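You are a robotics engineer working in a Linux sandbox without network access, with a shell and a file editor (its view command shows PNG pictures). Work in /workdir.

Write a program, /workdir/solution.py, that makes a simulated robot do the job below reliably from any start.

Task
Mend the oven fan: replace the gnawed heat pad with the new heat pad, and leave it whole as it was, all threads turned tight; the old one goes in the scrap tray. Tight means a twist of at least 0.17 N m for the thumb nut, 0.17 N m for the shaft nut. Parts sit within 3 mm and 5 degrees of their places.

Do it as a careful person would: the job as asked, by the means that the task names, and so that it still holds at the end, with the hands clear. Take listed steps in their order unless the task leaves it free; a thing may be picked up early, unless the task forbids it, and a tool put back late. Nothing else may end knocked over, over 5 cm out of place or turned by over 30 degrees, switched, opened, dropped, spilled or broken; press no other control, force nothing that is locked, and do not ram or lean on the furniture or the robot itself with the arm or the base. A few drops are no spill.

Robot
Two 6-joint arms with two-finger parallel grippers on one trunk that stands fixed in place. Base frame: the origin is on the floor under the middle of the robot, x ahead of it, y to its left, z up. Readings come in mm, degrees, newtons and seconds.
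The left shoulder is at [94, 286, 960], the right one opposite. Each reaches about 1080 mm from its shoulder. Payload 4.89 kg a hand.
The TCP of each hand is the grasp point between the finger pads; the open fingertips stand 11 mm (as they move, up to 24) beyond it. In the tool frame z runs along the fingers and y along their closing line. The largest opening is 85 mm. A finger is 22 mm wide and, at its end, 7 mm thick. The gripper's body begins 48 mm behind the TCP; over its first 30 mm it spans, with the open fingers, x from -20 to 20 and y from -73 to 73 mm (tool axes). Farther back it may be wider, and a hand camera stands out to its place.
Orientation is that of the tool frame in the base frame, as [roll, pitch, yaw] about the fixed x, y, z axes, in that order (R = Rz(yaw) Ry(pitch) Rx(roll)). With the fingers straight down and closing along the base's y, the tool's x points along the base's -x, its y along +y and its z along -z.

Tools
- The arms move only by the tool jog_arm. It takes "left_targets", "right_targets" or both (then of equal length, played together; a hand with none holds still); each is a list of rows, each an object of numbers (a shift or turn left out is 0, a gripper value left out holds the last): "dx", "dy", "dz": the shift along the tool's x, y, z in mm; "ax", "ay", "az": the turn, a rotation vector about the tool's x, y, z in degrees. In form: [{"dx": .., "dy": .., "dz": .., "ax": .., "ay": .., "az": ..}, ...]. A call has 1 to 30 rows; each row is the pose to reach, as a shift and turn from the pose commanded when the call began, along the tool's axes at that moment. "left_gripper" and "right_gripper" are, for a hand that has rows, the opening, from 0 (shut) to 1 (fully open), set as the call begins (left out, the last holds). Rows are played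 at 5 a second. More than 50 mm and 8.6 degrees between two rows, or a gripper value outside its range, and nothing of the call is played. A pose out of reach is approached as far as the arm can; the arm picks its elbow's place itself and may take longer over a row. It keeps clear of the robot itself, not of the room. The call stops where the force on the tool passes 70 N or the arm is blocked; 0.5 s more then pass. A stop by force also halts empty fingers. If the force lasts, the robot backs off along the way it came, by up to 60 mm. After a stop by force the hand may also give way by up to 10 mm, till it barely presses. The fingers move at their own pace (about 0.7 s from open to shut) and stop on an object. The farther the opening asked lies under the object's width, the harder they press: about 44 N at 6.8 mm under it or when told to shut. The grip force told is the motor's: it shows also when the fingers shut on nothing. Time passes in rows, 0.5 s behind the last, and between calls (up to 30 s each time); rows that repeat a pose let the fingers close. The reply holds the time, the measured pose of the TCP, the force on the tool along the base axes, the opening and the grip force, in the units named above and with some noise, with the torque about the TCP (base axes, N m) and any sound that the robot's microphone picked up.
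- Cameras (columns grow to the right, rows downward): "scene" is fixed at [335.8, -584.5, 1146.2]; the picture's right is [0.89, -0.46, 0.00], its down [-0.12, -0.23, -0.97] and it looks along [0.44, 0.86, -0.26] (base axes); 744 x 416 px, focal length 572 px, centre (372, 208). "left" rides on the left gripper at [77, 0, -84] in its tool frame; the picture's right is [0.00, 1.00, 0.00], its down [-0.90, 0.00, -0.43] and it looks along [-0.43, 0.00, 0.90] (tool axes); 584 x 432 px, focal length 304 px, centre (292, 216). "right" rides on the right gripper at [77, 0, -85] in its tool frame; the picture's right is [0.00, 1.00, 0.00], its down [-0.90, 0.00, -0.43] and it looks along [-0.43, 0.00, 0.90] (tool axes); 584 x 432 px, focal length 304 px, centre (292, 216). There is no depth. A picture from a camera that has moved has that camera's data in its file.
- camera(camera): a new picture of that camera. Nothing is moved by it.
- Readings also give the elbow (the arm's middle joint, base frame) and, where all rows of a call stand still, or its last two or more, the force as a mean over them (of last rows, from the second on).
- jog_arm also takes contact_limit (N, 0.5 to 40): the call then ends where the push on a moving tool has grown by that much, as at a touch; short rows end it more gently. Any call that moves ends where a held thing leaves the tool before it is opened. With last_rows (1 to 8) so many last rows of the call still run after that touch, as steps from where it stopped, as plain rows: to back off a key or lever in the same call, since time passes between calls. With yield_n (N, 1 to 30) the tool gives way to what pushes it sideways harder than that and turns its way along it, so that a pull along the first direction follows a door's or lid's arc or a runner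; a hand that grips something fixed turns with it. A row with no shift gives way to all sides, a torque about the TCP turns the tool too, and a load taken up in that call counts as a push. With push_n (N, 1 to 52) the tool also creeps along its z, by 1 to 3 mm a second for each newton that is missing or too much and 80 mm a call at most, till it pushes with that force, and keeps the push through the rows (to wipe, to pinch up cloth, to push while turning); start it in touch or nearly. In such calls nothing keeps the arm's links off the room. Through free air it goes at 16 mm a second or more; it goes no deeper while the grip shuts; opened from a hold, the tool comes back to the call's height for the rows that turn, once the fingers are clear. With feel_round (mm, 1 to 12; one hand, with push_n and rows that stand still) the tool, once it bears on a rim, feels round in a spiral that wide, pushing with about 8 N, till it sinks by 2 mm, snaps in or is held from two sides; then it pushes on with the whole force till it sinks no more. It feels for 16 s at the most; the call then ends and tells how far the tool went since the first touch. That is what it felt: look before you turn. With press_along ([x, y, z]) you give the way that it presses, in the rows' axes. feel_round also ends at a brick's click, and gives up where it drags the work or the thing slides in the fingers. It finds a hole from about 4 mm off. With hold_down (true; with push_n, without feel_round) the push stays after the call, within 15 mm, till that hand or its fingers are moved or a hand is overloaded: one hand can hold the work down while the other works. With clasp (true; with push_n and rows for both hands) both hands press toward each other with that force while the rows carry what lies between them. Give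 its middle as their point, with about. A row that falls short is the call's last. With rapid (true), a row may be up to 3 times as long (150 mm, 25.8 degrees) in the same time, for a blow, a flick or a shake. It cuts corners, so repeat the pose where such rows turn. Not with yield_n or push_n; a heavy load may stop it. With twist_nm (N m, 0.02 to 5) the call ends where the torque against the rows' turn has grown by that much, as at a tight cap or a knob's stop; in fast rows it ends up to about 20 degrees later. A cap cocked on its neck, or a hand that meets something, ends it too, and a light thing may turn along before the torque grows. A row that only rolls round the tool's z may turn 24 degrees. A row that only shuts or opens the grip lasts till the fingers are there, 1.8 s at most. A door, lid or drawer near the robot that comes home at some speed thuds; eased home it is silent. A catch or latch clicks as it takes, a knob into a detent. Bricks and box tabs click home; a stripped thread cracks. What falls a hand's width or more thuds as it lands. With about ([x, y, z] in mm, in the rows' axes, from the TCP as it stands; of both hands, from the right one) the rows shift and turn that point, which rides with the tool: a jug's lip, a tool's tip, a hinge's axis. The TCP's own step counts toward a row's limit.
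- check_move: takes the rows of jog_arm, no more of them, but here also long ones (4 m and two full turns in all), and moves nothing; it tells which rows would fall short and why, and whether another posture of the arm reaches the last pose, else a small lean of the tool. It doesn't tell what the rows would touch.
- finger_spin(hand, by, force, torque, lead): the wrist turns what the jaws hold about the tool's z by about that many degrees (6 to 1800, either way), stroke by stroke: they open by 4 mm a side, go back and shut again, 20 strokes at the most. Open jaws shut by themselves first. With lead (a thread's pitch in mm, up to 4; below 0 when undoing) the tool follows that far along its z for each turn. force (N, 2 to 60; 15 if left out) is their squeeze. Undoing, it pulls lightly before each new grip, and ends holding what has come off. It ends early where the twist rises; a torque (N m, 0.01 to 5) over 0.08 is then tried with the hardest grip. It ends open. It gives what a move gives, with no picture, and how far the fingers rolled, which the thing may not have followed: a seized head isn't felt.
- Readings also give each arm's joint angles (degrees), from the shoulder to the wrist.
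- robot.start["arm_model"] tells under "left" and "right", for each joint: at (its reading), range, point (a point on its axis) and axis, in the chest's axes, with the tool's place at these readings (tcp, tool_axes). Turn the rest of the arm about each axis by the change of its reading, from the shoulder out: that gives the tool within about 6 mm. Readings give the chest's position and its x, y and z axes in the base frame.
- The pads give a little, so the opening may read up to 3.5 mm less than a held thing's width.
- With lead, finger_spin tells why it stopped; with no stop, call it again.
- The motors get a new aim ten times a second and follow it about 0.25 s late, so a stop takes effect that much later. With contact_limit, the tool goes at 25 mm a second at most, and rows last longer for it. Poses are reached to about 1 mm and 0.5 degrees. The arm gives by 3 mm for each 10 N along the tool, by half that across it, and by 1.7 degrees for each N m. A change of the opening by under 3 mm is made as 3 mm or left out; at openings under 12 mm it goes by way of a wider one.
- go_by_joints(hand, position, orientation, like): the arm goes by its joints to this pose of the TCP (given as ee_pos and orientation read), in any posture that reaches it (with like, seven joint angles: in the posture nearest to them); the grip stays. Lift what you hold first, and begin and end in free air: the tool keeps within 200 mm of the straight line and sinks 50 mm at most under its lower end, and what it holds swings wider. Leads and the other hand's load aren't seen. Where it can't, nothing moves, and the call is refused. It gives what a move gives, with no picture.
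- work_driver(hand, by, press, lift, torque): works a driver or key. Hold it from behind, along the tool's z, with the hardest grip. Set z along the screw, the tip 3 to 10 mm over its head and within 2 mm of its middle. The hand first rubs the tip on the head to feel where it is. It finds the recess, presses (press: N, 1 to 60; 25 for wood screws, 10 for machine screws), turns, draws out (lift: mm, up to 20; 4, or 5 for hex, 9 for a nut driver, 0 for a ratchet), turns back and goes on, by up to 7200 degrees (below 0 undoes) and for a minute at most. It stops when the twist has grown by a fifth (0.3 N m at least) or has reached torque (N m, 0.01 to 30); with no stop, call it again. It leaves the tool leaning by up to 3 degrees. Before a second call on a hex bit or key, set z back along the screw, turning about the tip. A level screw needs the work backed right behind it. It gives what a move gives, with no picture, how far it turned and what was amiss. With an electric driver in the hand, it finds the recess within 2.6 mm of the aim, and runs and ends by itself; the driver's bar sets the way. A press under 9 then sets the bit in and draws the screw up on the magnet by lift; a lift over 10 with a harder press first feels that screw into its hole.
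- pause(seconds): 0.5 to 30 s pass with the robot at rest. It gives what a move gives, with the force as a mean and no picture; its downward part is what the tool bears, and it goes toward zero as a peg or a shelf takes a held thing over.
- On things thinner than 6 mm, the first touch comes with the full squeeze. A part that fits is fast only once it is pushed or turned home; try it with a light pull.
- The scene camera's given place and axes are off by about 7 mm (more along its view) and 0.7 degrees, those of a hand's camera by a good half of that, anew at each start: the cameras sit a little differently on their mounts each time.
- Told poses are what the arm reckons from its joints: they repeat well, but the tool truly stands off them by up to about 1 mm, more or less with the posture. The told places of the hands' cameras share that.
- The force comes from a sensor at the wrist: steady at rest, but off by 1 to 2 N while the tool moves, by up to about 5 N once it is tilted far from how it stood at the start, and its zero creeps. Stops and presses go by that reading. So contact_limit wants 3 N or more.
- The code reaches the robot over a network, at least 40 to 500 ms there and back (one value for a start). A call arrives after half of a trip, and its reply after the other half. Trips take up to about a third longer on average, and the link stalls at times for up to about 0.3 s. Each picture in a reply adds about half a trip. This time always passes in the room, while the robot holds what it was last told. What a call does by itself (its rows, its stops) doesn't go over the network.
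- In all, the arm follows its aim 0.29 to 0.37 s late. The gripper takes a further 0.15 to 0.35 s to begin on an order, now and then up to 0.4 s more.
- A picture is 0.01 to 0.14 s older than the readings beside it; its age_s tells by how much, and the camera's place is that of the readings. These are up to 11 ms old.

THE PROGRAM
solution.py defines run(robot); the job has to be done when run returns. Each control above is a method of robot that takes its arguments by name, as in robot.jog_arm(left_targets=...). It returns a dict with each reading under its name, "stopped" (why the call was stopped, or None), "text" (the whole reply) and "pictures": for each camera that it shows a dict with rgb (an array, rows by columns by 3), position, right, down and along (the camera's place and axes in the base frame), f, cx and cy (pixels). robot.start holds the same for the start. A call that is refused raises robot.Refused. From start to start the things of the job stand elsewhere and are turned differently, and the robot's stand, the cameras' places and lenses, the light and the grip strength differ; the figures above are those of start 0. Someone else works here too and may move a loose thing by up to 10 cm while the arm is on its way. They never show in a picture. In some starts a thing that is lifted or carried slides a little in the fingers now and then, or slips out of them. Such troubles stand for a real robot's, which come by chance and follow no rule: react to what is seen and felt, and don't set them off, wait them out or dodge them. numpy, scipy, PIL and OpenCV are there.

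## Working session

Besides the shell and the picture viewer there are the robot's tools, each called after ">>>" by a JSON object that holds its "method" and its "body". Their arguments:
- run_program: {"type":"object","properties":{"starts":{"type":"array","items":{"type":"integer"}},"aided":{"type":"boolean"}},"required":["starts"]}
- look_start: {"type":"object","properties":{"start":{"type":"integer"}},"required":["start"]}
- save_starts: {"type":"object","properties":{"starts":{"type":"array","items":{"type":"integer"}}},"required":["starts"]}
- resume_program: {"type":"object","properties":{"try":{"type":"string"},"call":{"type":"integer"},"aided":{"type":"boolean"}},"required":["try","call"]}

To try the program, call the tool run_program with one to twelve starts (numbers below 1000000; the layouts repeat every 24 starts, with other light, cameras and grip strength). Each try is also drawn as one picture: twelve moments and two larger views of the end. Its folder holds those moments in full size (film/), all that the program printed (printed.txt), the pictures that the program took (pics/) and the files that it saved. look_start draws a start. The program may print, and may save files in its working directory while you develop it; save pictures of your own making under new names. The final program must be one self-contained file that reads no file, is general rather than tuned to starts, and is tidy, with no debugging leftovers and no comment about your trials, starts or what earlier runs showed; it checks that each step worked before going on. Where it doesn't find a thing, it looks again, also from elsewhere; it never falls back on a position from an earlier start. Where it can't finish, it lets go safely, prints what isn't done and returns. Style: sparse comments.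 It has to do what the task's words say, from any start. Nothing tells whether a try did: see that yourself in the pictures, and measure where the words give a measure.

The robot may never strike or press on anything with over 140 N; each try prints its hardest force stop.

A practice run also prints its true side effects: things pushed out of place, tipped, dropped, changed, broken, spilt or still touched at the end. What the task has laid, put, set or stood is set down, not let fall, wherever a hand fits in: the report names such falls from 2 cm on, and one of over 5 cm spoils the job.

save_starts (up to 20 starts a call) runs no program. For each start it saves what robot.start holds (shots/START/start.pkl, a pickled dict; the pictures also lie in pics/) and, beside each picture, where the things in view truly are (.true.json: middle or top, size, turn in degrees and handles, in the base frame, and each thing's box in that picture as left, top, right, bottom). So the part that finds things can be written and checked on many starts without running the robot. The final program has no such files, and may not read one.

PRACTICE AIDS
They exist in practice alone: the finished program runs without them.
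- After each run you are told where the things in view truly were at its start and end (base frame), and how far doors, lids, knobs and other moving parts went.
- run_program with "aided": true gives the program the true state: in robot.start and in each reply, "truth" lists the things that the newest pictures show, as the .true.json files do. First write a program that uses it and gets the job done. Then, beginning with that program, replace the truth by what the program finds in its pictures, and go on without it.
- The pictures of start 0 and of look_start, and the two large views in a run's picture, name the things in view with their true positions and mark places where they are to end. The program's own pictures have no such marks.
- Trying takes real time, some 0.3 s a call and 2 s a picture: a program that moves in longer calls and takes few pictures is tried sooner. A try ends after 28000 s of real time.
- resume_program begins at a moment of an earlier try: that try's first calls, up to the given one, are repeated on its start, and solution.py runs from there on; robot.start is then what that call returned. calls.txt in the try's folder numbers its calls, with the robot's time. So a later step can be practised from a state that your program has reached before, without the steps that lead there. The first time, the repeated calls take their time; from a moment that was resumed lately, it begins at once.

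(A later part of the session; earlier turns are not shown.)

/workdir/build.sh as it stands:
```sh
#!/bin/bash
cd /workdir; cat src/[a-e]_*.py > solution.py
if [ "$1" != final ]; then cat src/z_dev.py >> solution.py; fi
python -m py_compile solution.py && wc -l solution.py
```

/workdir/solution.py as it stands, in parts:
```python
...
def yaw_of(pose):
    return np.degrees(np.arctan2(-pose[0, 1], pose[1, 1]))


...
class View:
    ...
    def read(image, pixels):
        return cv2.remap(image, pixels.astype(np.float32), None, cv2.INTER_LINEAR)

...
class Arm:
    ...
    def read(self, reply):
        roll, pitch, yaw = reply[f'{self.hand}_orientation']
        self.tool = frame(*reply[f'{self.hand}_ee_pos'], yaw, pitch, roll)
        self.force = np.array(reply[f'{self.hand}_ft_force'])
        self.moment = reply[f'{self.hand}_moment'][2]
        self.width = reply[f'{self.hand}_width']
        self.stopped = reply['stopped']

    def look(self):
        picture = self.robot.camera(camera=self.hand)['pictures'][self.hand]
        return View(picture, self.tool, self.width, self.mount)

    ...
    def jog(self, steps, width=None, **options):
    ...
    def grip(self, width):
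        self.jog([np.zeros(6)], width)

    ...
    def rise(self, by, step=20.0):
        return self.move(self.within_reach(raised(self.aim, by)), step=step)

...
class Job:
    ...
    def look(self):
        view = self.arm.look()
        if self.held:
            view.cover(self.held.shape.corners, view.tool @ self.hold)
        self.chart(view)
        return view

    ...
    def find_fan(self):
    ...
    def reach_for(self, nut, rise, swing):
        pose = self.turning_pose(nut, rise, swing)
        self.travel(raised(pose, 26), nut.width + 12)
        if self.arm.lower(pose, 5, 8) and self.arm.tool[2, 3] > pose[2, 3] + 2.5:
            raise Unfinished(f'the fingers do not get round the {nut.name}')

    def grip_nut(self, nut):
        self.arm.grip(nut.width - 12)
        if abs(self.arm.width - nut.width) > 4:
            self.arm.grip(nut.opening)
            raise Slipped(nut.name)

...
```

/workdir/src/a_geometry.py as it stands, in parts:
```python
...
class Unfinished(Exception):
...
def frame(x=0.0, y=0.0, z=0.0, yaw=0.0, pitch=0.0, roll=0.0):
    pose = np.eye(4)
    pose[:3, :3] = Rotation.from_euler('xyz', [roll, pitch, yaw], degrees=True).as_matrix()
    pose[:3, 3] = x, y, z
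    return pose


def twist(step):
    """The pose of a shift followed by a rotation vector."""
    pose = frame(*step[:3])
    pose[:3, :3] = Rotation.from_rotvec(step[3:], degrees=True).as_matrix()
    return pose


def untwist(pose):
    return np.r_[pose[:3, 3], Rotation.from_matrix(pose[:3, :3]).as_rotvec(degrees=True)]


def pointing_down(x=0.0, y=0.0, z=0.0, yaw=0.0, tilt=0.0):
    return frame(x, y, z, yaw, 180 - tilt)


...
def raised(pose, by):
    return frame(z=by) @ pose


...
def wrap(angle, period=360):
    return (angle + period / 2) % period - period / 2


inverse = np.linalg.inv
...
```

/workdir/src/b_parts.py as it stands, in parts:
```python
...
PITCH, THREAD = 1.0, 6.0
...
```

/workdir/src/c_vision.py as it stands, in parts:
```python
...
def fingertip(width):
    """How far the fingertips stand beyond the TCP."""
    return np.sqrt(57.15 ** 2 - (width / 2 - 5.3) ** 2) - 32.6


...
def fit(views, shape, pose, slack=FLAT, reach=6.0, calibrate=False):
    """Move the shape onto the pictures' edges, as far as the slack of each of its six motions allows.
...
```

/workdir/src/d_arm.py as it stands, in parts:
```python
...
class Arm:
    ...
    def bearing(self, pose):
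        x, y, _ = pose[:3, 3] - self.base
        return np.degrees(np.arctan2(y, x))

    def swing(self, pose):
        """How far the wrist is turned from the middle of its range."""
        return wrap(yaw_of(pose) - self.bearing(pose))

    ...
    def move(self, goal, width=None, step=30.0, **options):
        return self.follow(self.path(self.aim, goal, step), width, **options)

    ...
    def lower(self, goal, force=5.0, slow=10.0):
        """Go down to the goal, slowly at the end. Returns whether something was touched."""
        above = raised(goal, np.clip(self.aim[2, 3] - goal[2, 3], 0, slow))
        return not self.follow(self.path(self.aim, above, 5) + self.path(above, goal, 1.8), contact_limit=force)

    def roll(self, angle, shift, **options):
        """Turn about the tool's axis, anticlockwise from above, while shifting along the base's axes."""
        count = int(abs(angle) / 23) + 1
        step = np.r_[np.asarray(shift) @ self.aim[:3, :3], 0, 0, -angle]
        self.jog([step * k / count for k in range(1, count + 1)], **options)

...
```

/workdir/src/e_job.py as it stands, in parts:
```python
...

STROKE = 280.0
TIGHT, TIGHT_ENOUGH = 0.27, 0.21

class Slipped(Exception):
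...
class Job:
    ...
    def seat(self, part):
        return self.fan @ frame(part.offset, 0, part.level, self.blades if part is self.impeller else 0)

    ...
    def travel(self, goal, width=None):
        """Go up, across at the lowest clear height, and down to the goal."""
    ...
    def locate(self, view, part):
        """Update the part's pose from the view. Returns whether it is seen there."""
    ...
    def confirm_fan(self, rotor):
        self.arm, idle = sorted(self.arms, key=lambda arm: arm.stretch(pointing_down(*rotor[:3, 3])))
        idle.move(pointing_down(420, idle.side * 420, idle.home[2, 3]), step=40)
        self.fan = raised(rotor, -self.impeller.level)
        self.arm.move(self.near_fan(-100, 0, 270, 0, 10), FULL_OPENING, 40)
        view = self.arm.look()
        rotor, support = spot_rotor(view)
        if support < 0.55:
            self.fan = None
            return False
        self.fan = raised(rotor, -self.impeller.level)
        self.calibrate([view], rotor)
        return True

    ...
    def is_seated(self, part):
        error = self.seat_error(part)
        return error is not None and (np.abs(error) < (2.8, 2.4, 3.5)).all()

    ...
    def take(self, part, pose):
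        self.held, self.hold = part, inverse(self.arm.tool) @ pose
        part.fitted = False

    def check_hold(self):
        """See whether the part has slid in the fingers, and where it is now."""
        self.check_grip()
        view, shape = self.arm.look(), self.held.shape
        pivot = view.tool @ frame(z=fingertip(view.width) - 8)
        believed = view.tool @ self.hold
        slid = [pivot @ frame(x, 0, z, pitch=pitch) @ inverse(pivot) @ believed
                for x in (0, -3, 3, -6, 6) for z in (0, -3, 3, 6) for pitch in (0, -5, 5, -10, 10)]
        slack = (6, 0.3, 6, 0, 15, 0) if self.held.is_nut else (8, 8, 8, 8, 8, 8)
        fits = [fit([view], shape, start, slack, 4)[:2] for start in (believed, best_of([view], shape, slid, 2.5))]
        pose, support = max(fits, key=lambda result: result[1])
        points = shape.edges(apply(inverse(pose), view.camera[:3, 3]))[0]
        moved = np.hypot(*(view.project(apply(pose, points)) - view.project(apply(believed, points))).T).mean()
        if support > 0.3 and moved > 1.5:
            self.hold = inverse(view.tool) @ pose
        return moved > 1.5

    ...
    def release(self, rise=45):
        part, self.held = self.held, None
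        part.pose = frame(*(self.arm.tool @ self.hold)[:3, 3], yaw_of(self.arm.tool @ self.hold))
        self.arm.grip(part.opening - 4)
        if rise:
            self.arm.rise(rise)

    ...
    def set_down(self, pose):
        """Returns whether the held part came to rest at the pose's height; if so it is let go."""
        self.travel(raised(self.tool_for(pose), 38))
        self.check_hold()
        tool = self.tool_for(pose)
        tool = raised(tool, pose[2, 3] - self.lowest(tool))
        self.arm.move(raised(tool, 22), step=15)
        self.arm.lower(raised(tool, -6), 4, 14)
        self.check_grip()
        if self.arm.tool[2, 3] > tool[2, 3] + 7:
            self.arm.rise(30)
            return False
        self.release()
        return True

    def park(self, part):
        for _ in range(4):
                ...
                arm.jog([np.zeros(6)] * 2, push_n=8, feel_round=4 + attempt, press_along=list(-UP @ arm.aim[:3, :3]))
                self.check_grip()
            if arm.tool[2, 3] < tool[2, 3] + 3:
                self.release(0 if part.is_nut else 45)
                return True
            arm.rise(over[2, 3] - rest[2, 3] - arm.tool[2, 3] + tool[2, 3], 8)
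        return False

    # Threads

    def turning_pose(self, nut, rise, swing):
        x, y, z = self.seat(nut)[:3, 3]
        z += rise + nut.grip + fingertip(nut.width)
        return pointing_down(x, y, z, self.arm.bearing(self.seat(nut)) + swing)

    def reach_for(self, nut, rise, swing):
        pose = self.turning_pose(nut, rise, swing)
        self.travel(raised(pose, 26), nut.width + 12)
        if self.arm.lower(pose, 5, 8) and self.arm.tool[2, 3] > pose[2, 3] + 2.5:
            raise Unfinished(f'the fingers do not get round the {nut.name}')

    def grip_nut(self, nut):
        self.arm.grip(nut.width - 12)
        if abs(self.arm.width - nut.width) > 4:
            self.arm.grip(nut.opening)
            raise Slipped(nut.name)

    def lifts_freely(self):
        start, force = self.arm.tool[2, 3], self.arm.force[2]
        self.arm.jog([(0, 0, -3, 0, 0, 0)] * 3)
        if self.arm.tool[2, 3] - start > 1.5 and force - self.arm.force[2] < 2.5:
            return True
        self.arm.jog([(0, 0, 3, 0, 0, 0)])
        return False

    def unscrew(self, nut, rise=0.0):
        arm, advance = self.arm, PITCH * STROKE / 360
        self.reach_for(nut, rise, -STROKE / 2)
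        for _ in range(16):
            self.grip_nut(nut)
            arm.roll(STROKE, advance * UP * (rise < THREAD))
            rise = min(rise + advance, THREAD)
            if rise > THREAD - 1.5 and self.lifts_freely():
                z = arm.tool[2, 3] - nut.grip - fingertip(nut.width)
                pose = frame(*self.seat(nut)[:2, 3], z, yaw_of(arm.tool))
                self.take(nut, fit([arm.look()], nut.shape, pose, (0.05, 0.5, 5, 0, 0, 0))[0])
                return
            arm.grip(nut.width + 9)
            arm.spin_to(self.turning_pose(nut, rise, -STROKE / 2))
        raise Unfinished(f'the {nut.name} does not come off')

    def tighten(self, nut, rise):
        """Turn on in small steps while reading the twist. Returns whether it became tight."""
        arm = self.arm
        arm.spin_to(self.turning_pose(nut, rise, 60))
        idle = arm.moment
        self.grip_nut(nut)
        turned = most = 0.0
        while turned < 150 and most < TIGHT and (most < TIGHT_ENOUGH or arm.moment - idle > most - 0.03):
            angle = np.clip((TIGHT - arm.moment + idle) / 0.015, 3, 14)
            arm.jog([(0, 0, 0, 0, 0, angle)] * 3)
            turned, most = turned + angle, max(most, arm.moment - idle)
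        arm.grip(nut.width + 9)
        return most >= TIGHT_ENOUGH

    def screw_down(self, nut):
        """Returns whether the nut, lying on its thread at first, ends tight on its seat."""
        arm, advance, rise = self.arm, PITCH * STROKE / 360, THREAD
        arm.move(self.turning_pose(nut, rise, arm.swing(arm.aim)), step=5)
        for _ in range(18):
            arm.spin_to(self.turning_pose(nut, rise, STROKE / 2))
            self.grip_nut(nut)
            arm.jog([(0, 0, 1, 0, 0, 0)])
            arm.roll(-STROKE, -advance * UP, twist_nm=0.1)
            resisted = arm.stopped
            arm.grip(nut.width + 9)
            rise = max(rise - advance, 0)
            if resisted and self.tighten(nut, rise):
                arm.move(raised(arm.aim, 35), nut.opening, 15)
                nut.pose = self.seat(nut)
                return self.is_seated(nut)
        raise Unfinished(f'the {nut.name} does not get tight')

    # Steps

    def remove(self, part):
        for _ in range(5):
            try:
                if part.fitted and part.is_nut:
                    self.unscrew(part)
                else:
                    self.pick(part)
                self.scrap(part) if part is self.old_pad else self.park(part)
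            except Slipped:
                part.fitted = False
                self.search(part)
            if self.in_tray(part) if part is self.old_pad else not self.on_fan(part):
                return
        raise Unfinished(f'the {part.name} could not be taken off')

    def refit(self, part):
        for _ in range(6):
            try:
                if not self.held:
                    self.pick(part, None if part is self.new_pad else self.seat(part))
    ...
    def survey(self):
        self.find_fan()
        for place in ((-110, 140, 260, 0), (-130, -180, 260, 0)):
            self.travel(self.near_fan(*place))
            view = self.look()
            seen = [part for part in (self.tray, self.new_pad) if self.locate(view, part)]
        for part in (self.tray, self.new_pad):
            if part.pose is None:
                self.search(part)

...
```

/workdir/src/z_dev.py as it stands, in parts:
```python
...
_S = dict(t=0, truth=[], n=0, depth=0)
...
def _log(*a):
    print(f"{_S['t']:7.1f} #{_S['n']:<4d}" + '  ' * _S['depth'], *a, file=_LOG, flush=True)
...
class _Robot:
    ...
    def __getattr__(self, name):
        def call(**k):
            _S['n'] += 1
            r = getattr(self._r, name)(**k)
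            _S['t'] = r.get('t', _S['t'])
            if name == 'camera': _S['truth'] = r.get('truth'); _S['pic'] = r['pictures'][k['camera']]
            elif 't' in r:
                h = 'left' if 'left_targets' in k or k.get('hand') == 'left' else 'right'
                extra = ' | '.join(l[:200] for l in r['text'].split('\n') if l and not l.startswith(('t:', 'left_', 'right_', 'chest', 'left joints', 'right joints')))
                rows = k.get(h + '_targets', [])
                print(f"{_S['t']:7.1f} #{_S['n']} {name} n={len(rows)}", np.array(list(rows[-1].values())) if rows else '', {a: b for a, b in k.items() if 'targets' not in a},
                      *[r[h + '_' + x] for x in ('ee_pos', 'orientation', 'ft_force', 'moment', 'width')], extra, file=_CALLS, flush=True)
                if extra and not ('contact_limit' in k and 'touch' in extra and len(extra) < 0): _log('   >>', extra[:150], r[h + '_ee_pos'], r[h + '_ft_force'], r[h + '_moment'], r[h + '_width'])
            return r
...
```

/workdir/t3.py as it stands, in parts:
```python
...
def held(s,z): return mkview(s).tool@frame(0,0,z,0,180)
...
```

```bash
cd /workdir && sed -n '/#302 /,/#309 /p;/#362 /,/#371 /p;/#436 /,/#455 /p' runs/017_start0/moves.txt | sed 's/stops so far: 1, the hardest at 70 N//' | cut -c1-260; cat runs/017_start0/printed.txt; ls runs/017_start0
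```

```text
  600.4 #302 jog_arm n=13 [  0.    -0.     0.78   0.     0.   280.  ] {'twist_nm': 0.1} [818.2, 298.6, 852.9] [-179.8, -0.1, 48.4] [-2.0, -0.9, -0.5] [0.11, -0.19, -0.21] 23.1  | stopped in row 13 (left hand): the torque grew by the amount asked; the commanded
  601.9 #303 jog_arm n=1 [0. 0. 0. 0. 0. 0.] {'left_gripper': 0.38823529411764707} [818.5, 299.4, 852.7] [-179.8, -0.1, 49.3] [-1.0, -1.2, -1.1] [0.16, -0.15, -0.01] 33.3 
  604.2 #304 jog_arm n=8 [  -0.44    0.05   -0.85    0.      0.   -182.25] {} [818.3, 298.6, 853.4] [179.9, 0.0, -128.4] [-1.3, -1.1, -0.9] [0.15, -0.17, 0.0] 33.3 
  605.6 #305 jog_arm n=1 [0. 0. 0. 0. 0. 0.] {'left_gripper': 0.1411764705882353} [818.4, 298.6, 853.5] [-180.0, 0.0, -128.5] [-0.4, -1.3, 0.2] [0.15, 0.0, -0.14] 23.1 
  606.9 #306 jog_arm n=3 [ 0.  0.  0.  0.  0. 14.] {} [818.4, 298.7, 853.5] [-180.0, 0.0, -141.9] [-0.3, -1.3, -0.8] [0.35, -0.15, 0.22] 23.1 
  608.2 #307 jog_arm n=3 [0.   0.   0.   0.   0.   3.33] {} [818.4, 298.7, 853.5] [179.9, 0.1, -145.1] [-1.7, -0.7, -0.1] [-0.06, -0.17, 0.38] 23.1 
  609.5 #308 jog_arm n=1 [0. 0. 0. 0. 0. 0.] {'left_gripper': 0.38823529411764707} [818.4, 298.6, 853.5] [180.0, 0.1, -145.7] [-1.0, -1.1, -1.1] [0.13, -0.14, -0.01] 33.3 
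  610.9 #309 jog_arm n=3 [ -0.03   0.04 -35.     0.     0.     0.  ] {'left_gripper': 0.4588235294117647} [818.2, 298.6, 888.4] [180.0, 0.1, -145.7] [-0.9, -1.1, -0.9] [0.14, -0.15, -0.01] 39.1 
  720.9 #362 jog_arm n=1 [0. 0. 1. 0. 0. 0.] {} [818.2, 194.6, 853.6] [-179.8, 0.1, -56.6] [0.4, 1.9, 1.0] [0.11, -0.16, -0.03] 24.1 
  723.9 #363 jog_arm n=13 [  0.     0.     0.78   0.     0.   280.  ] {'twist_nm': 0.1} [817.6, 193.8, 852.7] [179.8, -0.1, 74.5] [-1.3, -2.8, -1.1] [0.23, -0.31, -0.19] 23.1  | stopped in row 13 (left hand): the torque grew by the amount asked; the commanded 
  725.2 #364 jog_arm n=1 [0. 0. 0. 0. 0. 0.] {'left_gripper': 0.38823529411764707} [818.6, 194.8, 852.7] [179.8, -0.1, 77.5] [-1.2, -0.9, -0.6] [0.11, -0.17, -0.01] 33.3 
  727.5 #365 jog_arm n=7 [   0.38   -0.04   -0.99    0.      0.   -148.  ] {} [818.6, 195.0, 854.0] [-179.9, 0.0, -134.1] [-1.1, -0.8, -0.9] [0.09, -0.18, -0.02] 33.3 
  728.4 #366 jog_arm n=1 [ 0.25  0.02  0.09 -0.11  0.13  0.72] {} [818.6, 195.0, 854.1] [-179.9, 0.0, -134.7] [-1.2, -0.9, -0.9] [0.1, -0.19, -0.02] 33.3 
  729.9 #367 jog_arm n=1 [0. 0. 0. 0. 0. 0.] {'left_gripper': 0.1411764705882353} [818.6, 194.9, 854.2] [-179.9, 0.0, -134.8] [-2.4, -0.7, 0.7] [0.01, -0.27, -0.04] 24.8 
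  731.4 #368 jog_arm n=3 [ 0.  0.  0.  0.  0. 14.] {} [818.7, 194.9, 854.2] [-179.9, 0.0, -148.5] [0.0, -1.6, -0.9] [0.19, -0.23, 0.15] 23.1 
  732.8 #369 jog_arm n=3 [0.   0.   0.   0.   0.   6.67] {} [818.8, 194.9, 854.2] [-179.9, 0.0, -155.1] [-1.0, -0.4, 0.0] [0.09, -0.1, 0.28] 23.1 
  734.1 #370 jog_arm n=1 [0. 0. 0. 0. 0. 0.] {'left_gripper': 0.38823529411764707} [818.4, 195.0, 854.1] [-179.9, 0.0, -155.7] [-1.1, -1.1, -0.9] [0.15, -0.17, -0.01] 33.3 
  735.5 #371 jog_arm n=3 [ -0.    -0.05 -35.     0.     0.     0.  ] {'left_gripper': 0.4588235294117647} [818.2, 195.1, 888.6] [-179.9, 0.0, -155.7] [-1.3, -0.6, -0.9] [0.07, -0.2, -0.02] 39.1 
  854.4 #436 jog_arm n=13 [  -0.24   -0.01   -0.16    0.      0.   -279.76] {} [817.9, 246.0, 897.3] [179.8, -0.1, -52.8] [-1.0, -0.9, -0.7] [0.13, -0.15, -0.01] 33.7 
  855.3 #437 jog_arm n=1 [-0.1  -0.11 -0.52  0.05  0.02  0.04] {} [817.9, 246.1, 898.5] [179.8, -0.1, -52.9] [-1.2, -1.0, -0.8] [0.14, -0.18, -0.02] 33.7 
  856.8 #438 jog_arm n=1 [0. 0. 0. 0. 0. 0.] {'left_gripper': 0.1411764705882353} [818.5, 246.6, 898.7] [179.9, -0.1, -52.9] [1.0, 0.5, -0.7] [0.13, -0.21, 0.02] 24.5 
  857.7 #439 jog_arm n=1 [0. 0. 1. 0. 0. 0.] {} [818.5, 246.6, 898.7] [179.9, -0.1, -52.9] [3.3, 0.4, 0.7] [0.11, -0.18, 0.02] 24.5 
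  861.1 #440 jog_arm n=13 [ -0.    -0.     0.78   0.     0.   280.  ] {'twist_nm': 0.1} [818.4, 246.8, 897.7] [179.9, -0.2, 27.0] [3.1, -0.4, 1.0] [0.2, -0.15, 0.02] 24.5 
  862.8 #441 jog_arm n=1 [0. 0. 0. 0. 0. 0.] {'left_gripper': 0.38823529411764707} [818.4, 246.8, 897.7] [179.9, -0.2, 26.8] [-1.2, -1.4, -0.7] [0.19, -0.19, -0.01] 33.3 
  866.3 #442 jog_arm n=13 [  -0.36    0.01   -0.74    0.      0.   -280.13] {} [817.0, 246.4, 897.2] [179.8, 0.3, -52.8] [-1.0, -0.8, -0.8] [0.11, -0.14, 0.0] 33.3 
  867.9 #443 jog_arm n=1 [0. 0. 0. 0. 0. 0.] {'left_gripper': 0.1411764705882353} [817.9, 247.0, 897.3] [179.9, 0.3, -52.8] [1.4, 0.6, -0.7] [0.12, -0.2, 0.0] 24.8 
  868.8 #444 jog_arm n=1 [0. 0. 1. 0. 0. 0.] {} [817.9, 247.0, 897.3] [179.9, 0.3, -52.8] [0.1, 1.5, 1.0] [0.12, -0.16, 0.0] 24.8 
  872.0 #445 jog_arm n=13 [  0.    -0.     0.78   0.     0.   280.  ] {'twist_nm': 0.1} [818.4, 246.0, 896.3] [179.8, -0.1, 108.7] [-0.3, -0.4, -0.9] [0.0, -0.24, 0.01] 24.5  | stopped in row 11 (left hand): the torque grew by the amount asked; the commanded p
  873.3 #446 jog_arm n=1 [0. 0. 0. 0. 0. 0.] {'left_gripper': 0.38823529411764707} [818.5, 246.1, 896.3] [179.8, -0.1, 110.4] [-1.1, -0.9, -0.8] [0.12, -0.17, 0.01] 33.3 
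  875.2 #447 jog_arm n=6 [   0.56   -0.26   -1.39    0.      0.   -117.87] {} [817.7, 246.5, 898.0] [180.0, 0.2, -131.8] [-0.8, -0.8, -0.9] [0.1, -0.13, -0.02] 33.3 
  876.5 #448 jog_arm n=1 [0. 0. 0. 0. 0. 0.] {'left_gripper': 0.1411764705882353} [818.0, 246.2, 898.2] [-179.9, 0.2, -131.8] [0.5, -1.9, -0.3] [0.09, -0.14, 0.01] 24.8 
  877.9 #449 jog_arm n=3 [ 0.  0.  0.  0.  0. 14.] {} [817.9, 246.3, 898.1] [-179.9, 0.2, -145.5] [-0.1, -0.9, -0.7] [0.16, -0.1, 0.16] 24.8 
  879.2 #450 jog_arm n=3 [0. 0. 0. 0. 0. 6.] {} [817.9, 246.4, 898.1] [-179.9, 0.2, -151.6] [-0.8, -1.2, -0.7] [0.2, -0.16, 0.12] 24.8 
  880.5 #451 jog_arm n=3 [0.   0.   0.   0.   0.   8.67] {} [817.9, 246.4, 898.1] [-179.9, 0.2, -160.0] [-0.7, -1.1, -1.3] [0.2, -0.09, 0.16] 24.8 
  881.9 #452 jog_arm n=3 [0. 0. 0. 0. 0. 6.] {} [818.0, 246.5, 898.0] [-179.9, 0.2, -165.8] [-1.2, -1.0, -0.1] [0.13, -0.09, 0.24] 24.8 
  883.2 #453 jog_arm n=3 [0. 0. 0. 0. 0. 3.] {} [818.0, 246.5, 898.0] [-180.0, 0.2, -169.1] [-1.4, -0.9, 0.1] [0.08, -0.16, 0.18] 24.5 
  884.5 #454 jog_arm n=1 [0. 0. 0. 0. 0. 0.] {'left_gripper': 0.38823529411764707} [818.0, 246.5, 898.1] [180.0, 0.2, -169.6] [-1.4, -1.2, -0.3] [0.15, -0.2, -0.01] 33.3 
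  885.8 #455 jog_arm n=3 [ -0.12  -0.01 -35.    -0.    -0.    -0.  ] {'left_gripper': 0.4588235294117647} [817.7, 246.8, 933.4] [180.0, 0.2, -169.6] [-0.9, -1.0, -0.9] [0.11, -0.13, -0.03] 39.1 
The heat pad is replaced and the fan is whole again.
calls.txt
film
film.png
free.png
log.txt
moves.txt
pics
printed.txt
shots.pkl
solution.py
```

```bash
cd /workdir && python - <<'E'
import re
s=open('src/z_dev.py').read()
s=s.replace("""if l and not l.startswith(('t:', 'left_', 'right_', 'chest', 'left joints', 'right joints')))""","""if l and not l.startswith(('t:', 'left_', 'right_', 'chest', 'left joints', 'right joints', 'stops so far')))""")
s=s.replace("""if extra and not ('contact_limit' in k and 'touch' in extra and len(extra) < 0): _log(""","""if extra and not ('contact_limit' in k and 'grew' in extra and 'passed' not in extra and '|' not in extra): _log(""")
open('src/z_dev.py','w').write(s)
E
grep '>>' runs/017_start0/log.txt | grep -v 'stops so far' | cut -c1-200 | head; grep contact_limit runs/017_start0/moves.txt | grep stopped | tail -3 | cut -c1-420
cat > exp1.py <<'E'

def _run(robot):
    job = Job(robot); job.find_fan(); arm = job.arm; nut = job.shaft_nut
    def yaw():
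        arm.look(); return [t['yaw'] for t in _S['truth'] if t['name'] == 'shaft nut']
    job.reach_for(nut, 0, 40); idle = arm.moment; y0 = yaw()
    job.grip_nut(nut); out = []
    for i in range(10):
        arm.jog([(0, 0, 0, 0, 0, -3)] * 3); out.append(f'{arm.moment - idle:.2f}')
    _log('undo', y0, ' '.join(out), yaw(), arm.width)
    arm.jog([(0, 0, 0, 0, 0, -20)] * 3); _log(yaw())
    for k in range(8):
        out = []
        for i in range(5):
            arm.jog([(0, 0, 0, 0, 0, 3)] * 3); out.append(f'{arm.moment - idle:.2f}/{arm.width}')
        _log('do', ' '.join(out), yaw(), round(yaw_of(arm.tool)))
    arm.grip(34); _log(yaw()); arm.rise(40)
E
./build.sh && cat exp1.py >> solution.py
```

```text
  143.3 #68            >> stopped in row 10 (left hand): the force on the tool changed by as much as was asked; the commanded pose now lies on the row's line, as far along as t [902.2, 340.9, 768.1] [
  167.5 #83            >> stopped in row 11 (left hand): the force on the tool changed by as much as was asked; the commanded pose now lies on the row's line, as far along as t [722.6, 378.6, 770.8] [
  273.4 #135           >> stopped in row 11 (left hand): the force on the tool changed by as much as was asked; the commanded pose now lies on the row's line, as far along as t [902.7, 162.8, 768.2] [
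  378.2 #182           >> stopped in row 11 (left hand): the force on the tool changed by as much as was asked; the commanded pose now lies on the row's line, as far along as t [842.5, 390.0, 767.9] [
  402.8 #197           >> stopped in row 10 (left hand): the force on the tool changed by as much as was asked; the commanded pose now lies on the row's line, as far along as t [902.0, 450.2, 765.2] [
  429.9 #214           >> stopped in row 11 (left hand): the force on the tool changed by as much as was asked; the commanded pose now lies on the row's line, as far along as t [825.7, -39.7, 767.5] [
  463.3 #230         >> stopped in row 22 (left hand): the force on the tool changed by as much as was asked; the commanded pose now lies on the row's line, as far along as t [818.6, 247.2, 834.1] [-0
  488.5 #245         >> stopped in row 20 (left hand): the force on the tool changed by as much as was asked; the commanded pose now lies on the row's line, as far along as t [818.6, 246.7, 855.4] [-1
  508.7 #260         >> stopped in row 12 (left hand): the force on the tool changed by as much as was asked; the commanded pose now lies on the row's line, as far along as t [818.6, 298.6, 860.0] [-0
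  633.9 #322 jog_arm n=12 [-0.56  0.   22.07 -0.   -0.03  0.02] {'contact_limit': 5} [818.3, 194.8, 859.8] [-179.9, -1.7, 165.0] [-1.2, -1.0, -0.2] [0.14, -0.13, 0.0] 24.8 stops so far: 1, the hardest at 70 N | stopped in row 12 (left hand): the force on the tool changed by as much as was asked; the commanded pose now lies on the row's line, as far along as the tool got
  762.0 #388 jog_arm n=14 [ 0.18  0.04 45.1  -0.02  0.07  0.02] {'contact_limit': 5} [818.5, 246.5, 880.5] [-179.9, 0.3, 112.0] [-1.2, -1.3, 0.1] [0.15, -0.18, 0.02] 24.8 stops so far: 1, the hardest at 70 N | stopped in row 14 (left hand): the force on the tool changed by as much as was asked; the commanded pose now lies on the row's line, as far along as the tool got
  784.9 #403 jog_arm n=12 [ 2.17  0.12 20.78 -0.03  0.03 -0.05] {'contact_limit': 5} [816.0, 247.2, 904.0] [-179.7, 6.0, 164.8] [-0.9, -1.0, 0.0] [0.15, -0.18, 0.03] 24.8 stops so far: 1, the hardest at 70 N | stopped in row 12 (left hand): the force on the tool changed by as much as was asked; the commanded pose now lies on the row's line, as far along as the tool got
1201 solution.py
```

>>> {"method": "run_program", "body": {"starts": [0,1,2,4], "aided": true}}

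```text
start 0: the program ran to its end; ended at 115 s after 89 calls; force stops 0; side effects: none; picture: runs/018_start0/film.png
truly, at the start (base frame, mm): new heat pad middle [715.0, 146.0, 746.0], turned 67.0 degrees; clamp plate middle [818.0, 247.0, 831.0], turned -90.0 degrees; fan impeller middle [818.0, 247.0, 859.0], turned -90.0 degrees; thumb nut middle [818.0, 299.0, 833.0], turned -90.0 degrees; thumb nut middle [818.0, 195.0, 833.0], turned -90.0 degrees; shaft nut middle [818.0, 247.0, 877.0], turned -90.0 degrees; gnawed heat pad middle [818.0, 247.0, 816.0], turned -90.0 degrees; scrap tray top [827.0, -40.0, 744.0], turned -90.0 degrees
truly, at the end (base frame, mm): new heat pad middle [715.0, 146.0, 746.0], turned 67.0 degrees; clamp plate middle [818.0, 247.0, 831.0], turned -90.0 degrees; fan impeller middle [818.0, 247.0, 859.0], turned -90.0 degrees; shaft nut middle [818.0, 247.0, 877.0], turned -97.0 degrees; gnawed heat pad middle [818.0, 247.0, 816.0], turned -90.0 degrees; scrap tray top [827.0, -40.0, 744.0], turned -90.0 degrees; oven fan leaflet middle [1096.0, 306.0, 873.0], turned -80.0 degrees; scrap tray middle [827.0, -40.0, 752.0], turned -90.0 degrees

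start 1: the program ran to its end; ended at 120 s after 89 calls; force stops 0; side effects: none; picture: runs/018_start1/film.png
truly, at the start (base frame, mm): new heat pad middle [725.0, 221.0, 746.0], turned 113.0 degrees; clamp plate middle [818.0, 297.0, 831.0], turned -90.0 degrees; fan impeller middle [818.0, 297.0, 859.0], turned -90.0 degrees; thumb nut middle [818.0, 245.0, 833.0], turned -90.0 degrees; shaft nut middle [818.0, 297.0, 877.0], turned -90.0 degrees; gnawed heat pad middle [818.0, 297.0, 816.0], turned -90.0 degrees; scrap tray top [780.0, 16.0, 744.0], turned -67.0 degrees
truly, at the end (base frame, mm): new heat pad middle [725.0, 221.0, 746.0], turned 113.0 degrees; clamp plate middle [818.0, 297.0, 831.0], turned -90.0 degrees; fan impeller middle [818.0, 297.0, 859.0], turned -90.0 degrees; thumb nut middle [818.0, 245.0, 833.0], turned -90.0 degrees; shaft nut middle [818.0, 297.0, 877.0], turned -97.0 degrees; gnawed heat pad middle [818.0, 297.0, 816.0], turned -90.0 degrees; scrap tray top [780.0, 16.0, 744.0], turned -67.0 degrees; oven fan leaflet middle [1090.0, 375.0, 873.0], turned -103.0 degrees; scrap tray middle [780.0, 16.0, 752.0], turned -67.0 degrees

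start 2: the program ran to its end; ended at 117 s after 89 calls; force stops 0; side effects: none; picture: runs/018_start2/film.png
truly, at the start (base frame, mm): new heat pad middle [739.0, 176.0, 746.0], turned 160.0 degrees; clamp plate middle [818.0, 297.0, 831.0], turned -90.0 degrees; fan impeller middle [818.0, 297.0, 859.0], turned -90.0 degrees; thumb nut middle [818.0, 245.0, 833.0], turned -90.0 degrees; shaft nut middle [818.0, 297.0, 877.0], turned -90.0 degrees; gnawed heat pad middle [818.0, 297.0, 816.0], turned -90.0 degrees; scrap tray top [917.0, 48.0, 744.0], turned -97.0 degrees
truly, at the end (base frame, mm): new heat pad middle [739.0, 176.0, 746.0], turned 160.0 degrees; clamp plate middle [818.0, 297.0, 831.0], turned -90.0 degrees; fan impeller middle [818.0, 297.0, 859.0], turned -90.0 degrees; thumb nut middle [818.0, 245.0, 833.0], turned -90.0 degrees; shaft nut middle [818.0, 297.0, 877.0], turned -98.0 degrees; gnawed heat pad middle [818.0, 297.0, 816.0], turned -90.0 degrees; scrap tray middle [917.0, 48.0, 752.0], turned -97.0 degrees; oven fan leaflet middle [1113.0, 427.0, 873.0], turned -92.0 degrees

start 4: the program ran to its end; ended at 111 s after 89 calls; force stops 0; side effects: none; picture: runs/018_start4/film.png
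truly, at the start (base frame, mm): new heat pad middle [682.0, 175.0, 746.0], turned 84.0 degrees; clamp plate middle [818.0, 347.0, 831.0], turned -90.0 degrees; fan impeller middle [818.0, 347.0, 859.0], turned -90.0 degrees; thumb nut middle [818.0, 399.0, 833.0], turned -90.0 degrees; thumb nut middle [818.0, 295.0, 833.0], turned -90.0 degrees; shaft nut middle [818.0, 347.0, 877.0], turned -90.0 degrees; gnawed heat pad middle [818.0, 347.0, 816.0], turned -90.0 degrees; scrap tray top [855.0, 86.0, 744.0], turned -117.0 degrees
truly, at the end (base frame, mm): new heat pad middle [682.0, 175.0, 746.0], turned 84.0 degrees; clamp plate middle [818.0, 347.0, 831.0], turned -90.0 degrees; fan impeller middle [818.0, 347.0, 859.0], turned -90.0 degrees; thumb nut middle [818.0, 295.0, 833.0], turned -90.0 degrees; shaft nut middle [818.0, 347.0, 877.0], turned -98.0 degrees; gnawed heat pad middle [818.0, 347.0, 816.0], turned -90.0 degrees; scrap tray top [855.0, 86.0, 744.0], turned -117.0 degrees; scrap tray middle [855.0, 86.0, 752.0], turned -117.0 degrees; oven fan leaflet middle [1116.0, 235.0, 873.0], turned -88.0 degrees
```

```bash
cd /workdir && for s in 0 1 2 4; do grep -E ' undo| do |^ *[0-9.]+ #[0-9]+ +\[' runs/018_start$s/log.txt | cut -c1-200; echo; done
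```

```text
   56.9 #36   undo [-90.0] -0.26 -0.19 -0.16 -0.11 -0.08 -0.01 -0.03 -0.03 -0.03 -0.02 [-60.0] 24.5
   58.3 #38   [-40.0]
   65.0 #44   do 0.00/24.5 0.00/24.5 0.00/24.5 0.00/24.5 0.01/24.5 [-55.0] 62
   71.8 #50   do 0.01/24.5 0.01/24.5 0.01/24.5 0.02/24.5 0.01/24.5 [-70.0] 47
   78.5 #56   do 0.01/24.5 0.03/24.5 0.11/24.5 0.13/24.5 0.14/24.5 [-84.0] 32
   85.3 #62   do 0.25/24.5 0.25/24.5 0.32/24.8 0.38/24.8 0.35/24.8 [-95.0] 18
   92.2 #68   do 0.26/24.8 0.26/24.8 0.29/24.8 0.30/24.5 0.33/24.8 [-96.0] 3
   98.9 #74   do 0.32/24.8 0.29/24.8 0.18/24.8 0.18/24.8 0.09/24.8 [-96.0] -13
  105.6 #80   do 0.11/24.5 0.14/24.8 0.16/24.8 0.10/24.8 0.16/24.8 [-97.0] -27
  112.3 #86   do 0.18/24.8 0.26/24.5 0.28/24.5 0.34/24.8 0.30/24.8 [-97.0] -42
  113.7 #88   [-97.0]

   58.4 #36   undo [-90.0] -0.23 -0.20 -0.14 -0.12 -0.07 -0.03 -0.03 -0.04 -0.04 -0.03 [-60.0] 24.8
   60.0 #38   [-40.0]
   67.2 #44   do 0.03/24.8 -0.01/24.8 0.02/24.8 0.01/24.8 0.03/24.8 [-55.0] 66
   74.2 #50   do 0.02/24.8 0.00/24.8 0.01/24.8 0.01/24.8 0.01/24.8 [-69.0] 51
   81.3 #56   do 0.00/24.8 0.05/24.5 0.09/24.5 0.12/24.5 0.14/24.5 [-82.0] 36
   88.4 #62   do 0.19/24.5 0.23/24.5 0.20/24.5 0.32/24.5 0.31/24.8 [-93.0] 21
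   95.6 #68   do 0.45/24.8 0.26/24.8 0.24/24.8 0.31/24.8 0.23/24.5 [-95.0] 6
  102.7 #74   do 0.20/24.8 0.28/24.8 0.28/24.8 0.25/24.8 0.17/24.8 [-96.0] -9
  109.8 #80   do 0.08/24.8 0.15/24.8 0.10/24.5 0.12/24.8 0.12/24.8 [-96.0] -24
  116.8 #86   do 0.16/24.8 0.17/24.8 0.26/24.5 0.30/24.5 0.35/24.8 [-97.0] -39
  118.5 #88   [-97.0]

   56.7 #36   undo [-90.0] -0.22 -0.20 -0.11 -0.11 -0.05 -0.03 -0.01 -0.02 -0.03 -0.02 [-60.0] 24.8
   58.2 #38   [-40.0]
   65.2 #44   do 0.02/24.8 0.02/24.8 0.01/24.8 0.02/24.8 0.01/24.8 [-55.0] 66
   72.2 #50   do 0.02/24.8 0.03/24.8 0.01/24.8 0.02/24.8 0.00/24.8 [-69.0] 51
   79.2 #56   do 0.03/24.8 0.05/24.8 0.13/24.8 0.16/24.4 0.16/24.4 [-82.0] 36
   86.1 #62   do 0.19/24.4 0.25/24.4 0.25/24.4 0.34/24.8 0.38/24.8 [-92.0] 22
   93.1 #68   do 0.44/24.8 0.34/24.8 0.25/24.8 0.26/24.8 0.34/24.8 [-96.0] 6
  100.1 #74   do 0.37/24.4 0.33/24.8 0.32/24.8 0.21/24.8 0.16/24.8 [-97.0] -9
  107.0 #80   do 0.10/24.8 0.14/24.8 0.15/24.4 0.17/24.8 0.13/24.8 [-97.0] -24
  114.0 #86   do 0.21/24.8 0.34/24.8 0.22/24.4 0.29/24.4 0.35/24.8 [-98.0] -38
  115.5 #88   [-98.0]

   55.0 #36   undo [-90.0] -0.21 -0.14 -0.12 -0.10 -0.07 -0.02 -0.02 -0.03 -0.03 -0.02 [-60.0] 24.9
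   56.4 #38   [-40.0]
   62.9 #44   do 0.00/24.9 0.01/24.9 0.01/24.9 0.01/24.9 0.03/24.9 [-55.0] 70
   69.3 #50   do 0.02/24.9 0.00/24.9 0.01/24.9 0.01/24.9 0.01/24.9 [-70.0] 54
   75.8 #56   do 0.02/24.9 0.06/24.9 0.11/24.9 0.12/24.9 0.13/24.9 [-82.0] 39
   82.3 #62   do 0.20/24.4 0.21/24.4 0.23/24.4 0.26/24.4 0.30/24.4 [-90.0] 25
   88.8 #68   do 0.33/24.4 0.48/24.4 0.46/24.9 0.27/24.9 0.27/24.9 [-96.0] 10
   95.5 #74   do 0.25/24.9 0.31/24.4 0.31/24.9 0.31/24.9 0.30/24.9 [-97.0] -5
  102.1 #80   do 0.26/24.9 0.16/24.9 0.19/24.9 0.17/24.4 0.20/24.9 [-97.0] -20
  108.5 #86   do 0.18/24.9 0.21/24.9 0.29/24.9 0.26/24.4 0.28/24.4 [-98.0] -35
  109.9 #88   [-98.0]
```

```bash
cd /workdir && python - <<'E'
s=open('src/d_arm.py').read()
i=s.index("    def roll(self")
s=s[:i]+'''    def roll(self, angle, rise, pace=23, **options):
        """Turn about the tool's axis, anticlockwise from above, while rising."""
        count = int(abs(angle) / pace) + 1
        self.jog(np.linspace(0, (0, 0, -rise, 0, 0, -angle), count + 1)[1:], **options)

    def hop_to(self, goal, lift=13.0):
        """Lift, turn about the tool's axis and come down at the goal."""
        angle = self.swing(goal) - self.swing(self.aim)
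        end = np.r_[untwist(inverse(self.aim) @ goal)[:3], 0, 0, -angle]
        up = np.array([0, 0, -lift, 0, 0, 0])
        turn = np.linspace(up, end + up, int(abs(angle) / 23) + 2)
        self.jog([up, *turn, end + up, end + up / 2, end])
        if self.stopped:
            raise Unfinished(f'the hand was stopped while changing its grip ({self.stopped})')
        if np.abs(untwist(inverse(self.aim) @ goal)).max() > 0.5:
            self.move(goal)
'''
open('src/d_arm.py','w').write(s)

s=open('src/e_job.py').read()
s=s.replace("STROKE = 280.0\nTIGHT, TIGHT_ENOUGH = 0.27, 0.21","TIGHT, TIGHT_ENOUGH = 0.28, 0.22")
s=s.replace("idle.move(pointing_down(420, idle.side * 420, idle.home[2, 3]), step=40)","idle.move(pointing_down(450, idle.side * 340, idle.home[2, 3]), step=40)")
i=s.index("    # Threads"); j=s.index("    # Steps")
s=s[:i]+'''    # Threads

    def stroke_ends(self, nut):
        """The wrist's swings between which a nut is turned; at both, open fingers clear the plate's flanges."""
        swings = np.arange(-156, 157, 2)
        if nut.offset:
            across = self.arm.bearing(self.seat(nut)) + swings - yaw_of(self.fan)
            swings = swings[abs(wrap(across, 180)) > 50]
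        return [swings[abs(swings - end).argmin()] for end in (-146, 146)]

    def turning_pose(self, nut, rise, swing):
        x, y, z = self.seat(nut)[:3, 3]
        z += rise + nut.grip + fingertip(nut.width)
        return pointing_down(x, y, z, self.arm.bearing(self.seat(nut)) + swing)

    def reach_for(self, nut, rise, swing):
        pose = self.turning_pose(nut, rise, swing)
        self.travel(raised(pose, 26), nut.width + 10)
        if self.arm.lower(pose, 5, 8) and self.arm.tool[2, 3] > pose[2, 3] + 2.5:
            raise Unfinished(f'the fingers do not get round the {nut.name}')

    def grip_nut(self, nut):
        self.arm.grip(nut.width - 12)
        if abs(self.arm.width - nut.width) > 4:
            self.arm.grip(nut.opening)
            raise Slipped(nut.name)

    def loosen_grip(self, nut):
        self.arm.grip(nut.width + 8)

    def lifts_freely(self):
        start, force = self.arm.tool[2, 3], self.arm.force[2]
        self.arm.jog([(0, 0, -3, 0, 0, 0)] * 3)
        if self.arm.tool[2, 3] - start > 1.5 and force - self.arm.force[2] < 2.5:
            return True
        self.arm.jog([(0, 0, 3, 0, 0, 0)])
        return False

    def unscrew(self, nut, rise=0.0):
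        arm, (start, end) = self.arm, self.stroke_ends(nut)
        advance = PITCH * (end - start) / 360
        self.reach_for(nut, rise, start)
        for _ in range(round(2 * THREAD / advance)):
            self.grip_nut(nut)
            arm.roll(end - start, min(advance, THREAD - rise))
            rise = min(rise + advance, THREAD)
            if rise > THREAD - 1.5 and self.lifts_freely():
                z = arm.tool[2, 3] - nut.grip - fingertip(nut.width)
                pose = frame(*self.seat(nut)[:2, 3], z, yaw_of(arm.tool))
                self.take(nut, fit([arm.look()], nut.shape, pose, (0.05, 0.5, 5, 0, 0, 0))[0])
                return
            self.loosen_grip(nut)
            arm.hop_to(self.turning_pose(nut, rise, start))
        raise Unfinished(f'the {nut.name} does not come off')

    def tighten(self, nut):
        """Turn on in small steps while reading the twist. Returns whether it became tight."""
        arm, idle = self.arm, self.arm.moment
        self.grip_nut(nut)
        turned = most = 0.0
        while turned < 130 and most < TIGHT:
            angle = np.clip((TIGHT - arm.moment + idle) / 0.03, 3, 8)
            arm.jog([(0, 0, 0, 0, 0, angle)] * 3)
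            turned, most = turned + angle, max(most, arm.moment - idle)
        self.loosen_grip(nut)
        return most >= TIGHT_ENOUGH

    def screw_down(self, nut):
        """Returns whether the nut, lying on its thread at first, ends tight on its seat."""
        arm, (end, start) = self.arm, self.stroke_ends(nut)
        advance, rise, resisted = PITCH * (start - end) / 360, THREAD, False
        arm.move(self.turning_pose(nut, rise, arm.swing(arm.aim)), step=5)
        for _ in range(round(2.5 * THREAD / advance)):
            arm.hop_to(self.turning_pose(nut, rise, start))
            if not resisted:
                self.grip_nut(nut)
                arm.jog([(0, 0, 1, 0, 0, 0)])
                arm.roll(end - start, -min(advance, rise), 23 if rise > 1.5 else 11, twist_nm=0.1)
                resisted, rise = arm.stopped, max(rise - advance, 0)
                self.loosen_grip(nut)
            elif self.tighten(nut):
                arm.rise(35, 15)
                nut.pose = self.seat(nut)
                return self.is_seated(nut)
            else:
                resisted = False
        raise Unfinished(f'the {nut.name} does not get tight')

'''+s[j:]
s=s.replace("slack = (6, 0.3, 6, 0, 15, 0) if self.held.is_nut","slack = (3, 0.3, 6, 0, 2, 0) if self.held.is_nut")
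s=s.replace("""        self.release()
        return True

    def park""","""        part = self.held
        self.release()
        part.pose[2, 3] = pose[2, 3]
        return True

    def park""")
s=s.replace("""            seen = [part for part in (self.tray, self.new_pad) if self.locate(view, part)]
""","""            self.locate(view, self.tray)
            self.locate(view, self.new_pad)
""")
s=s.replace("self.arm.grip(part.opening - 4)\n","self.arm.grip(part.width + (8 if part.is_nut else 14))\n")
open('src/e_job.py','w').write(s)
s=open('src/z_dev.py').read()
s=s.replace("""'grew' in extra and 'passed' not in extra and '|' not in extra""","""'changed by as much' in extra and '|' not in extra""")
open('src/z_dev.py','w').write(s)
E
./build.sh
```

```text
1221 solution.py
```

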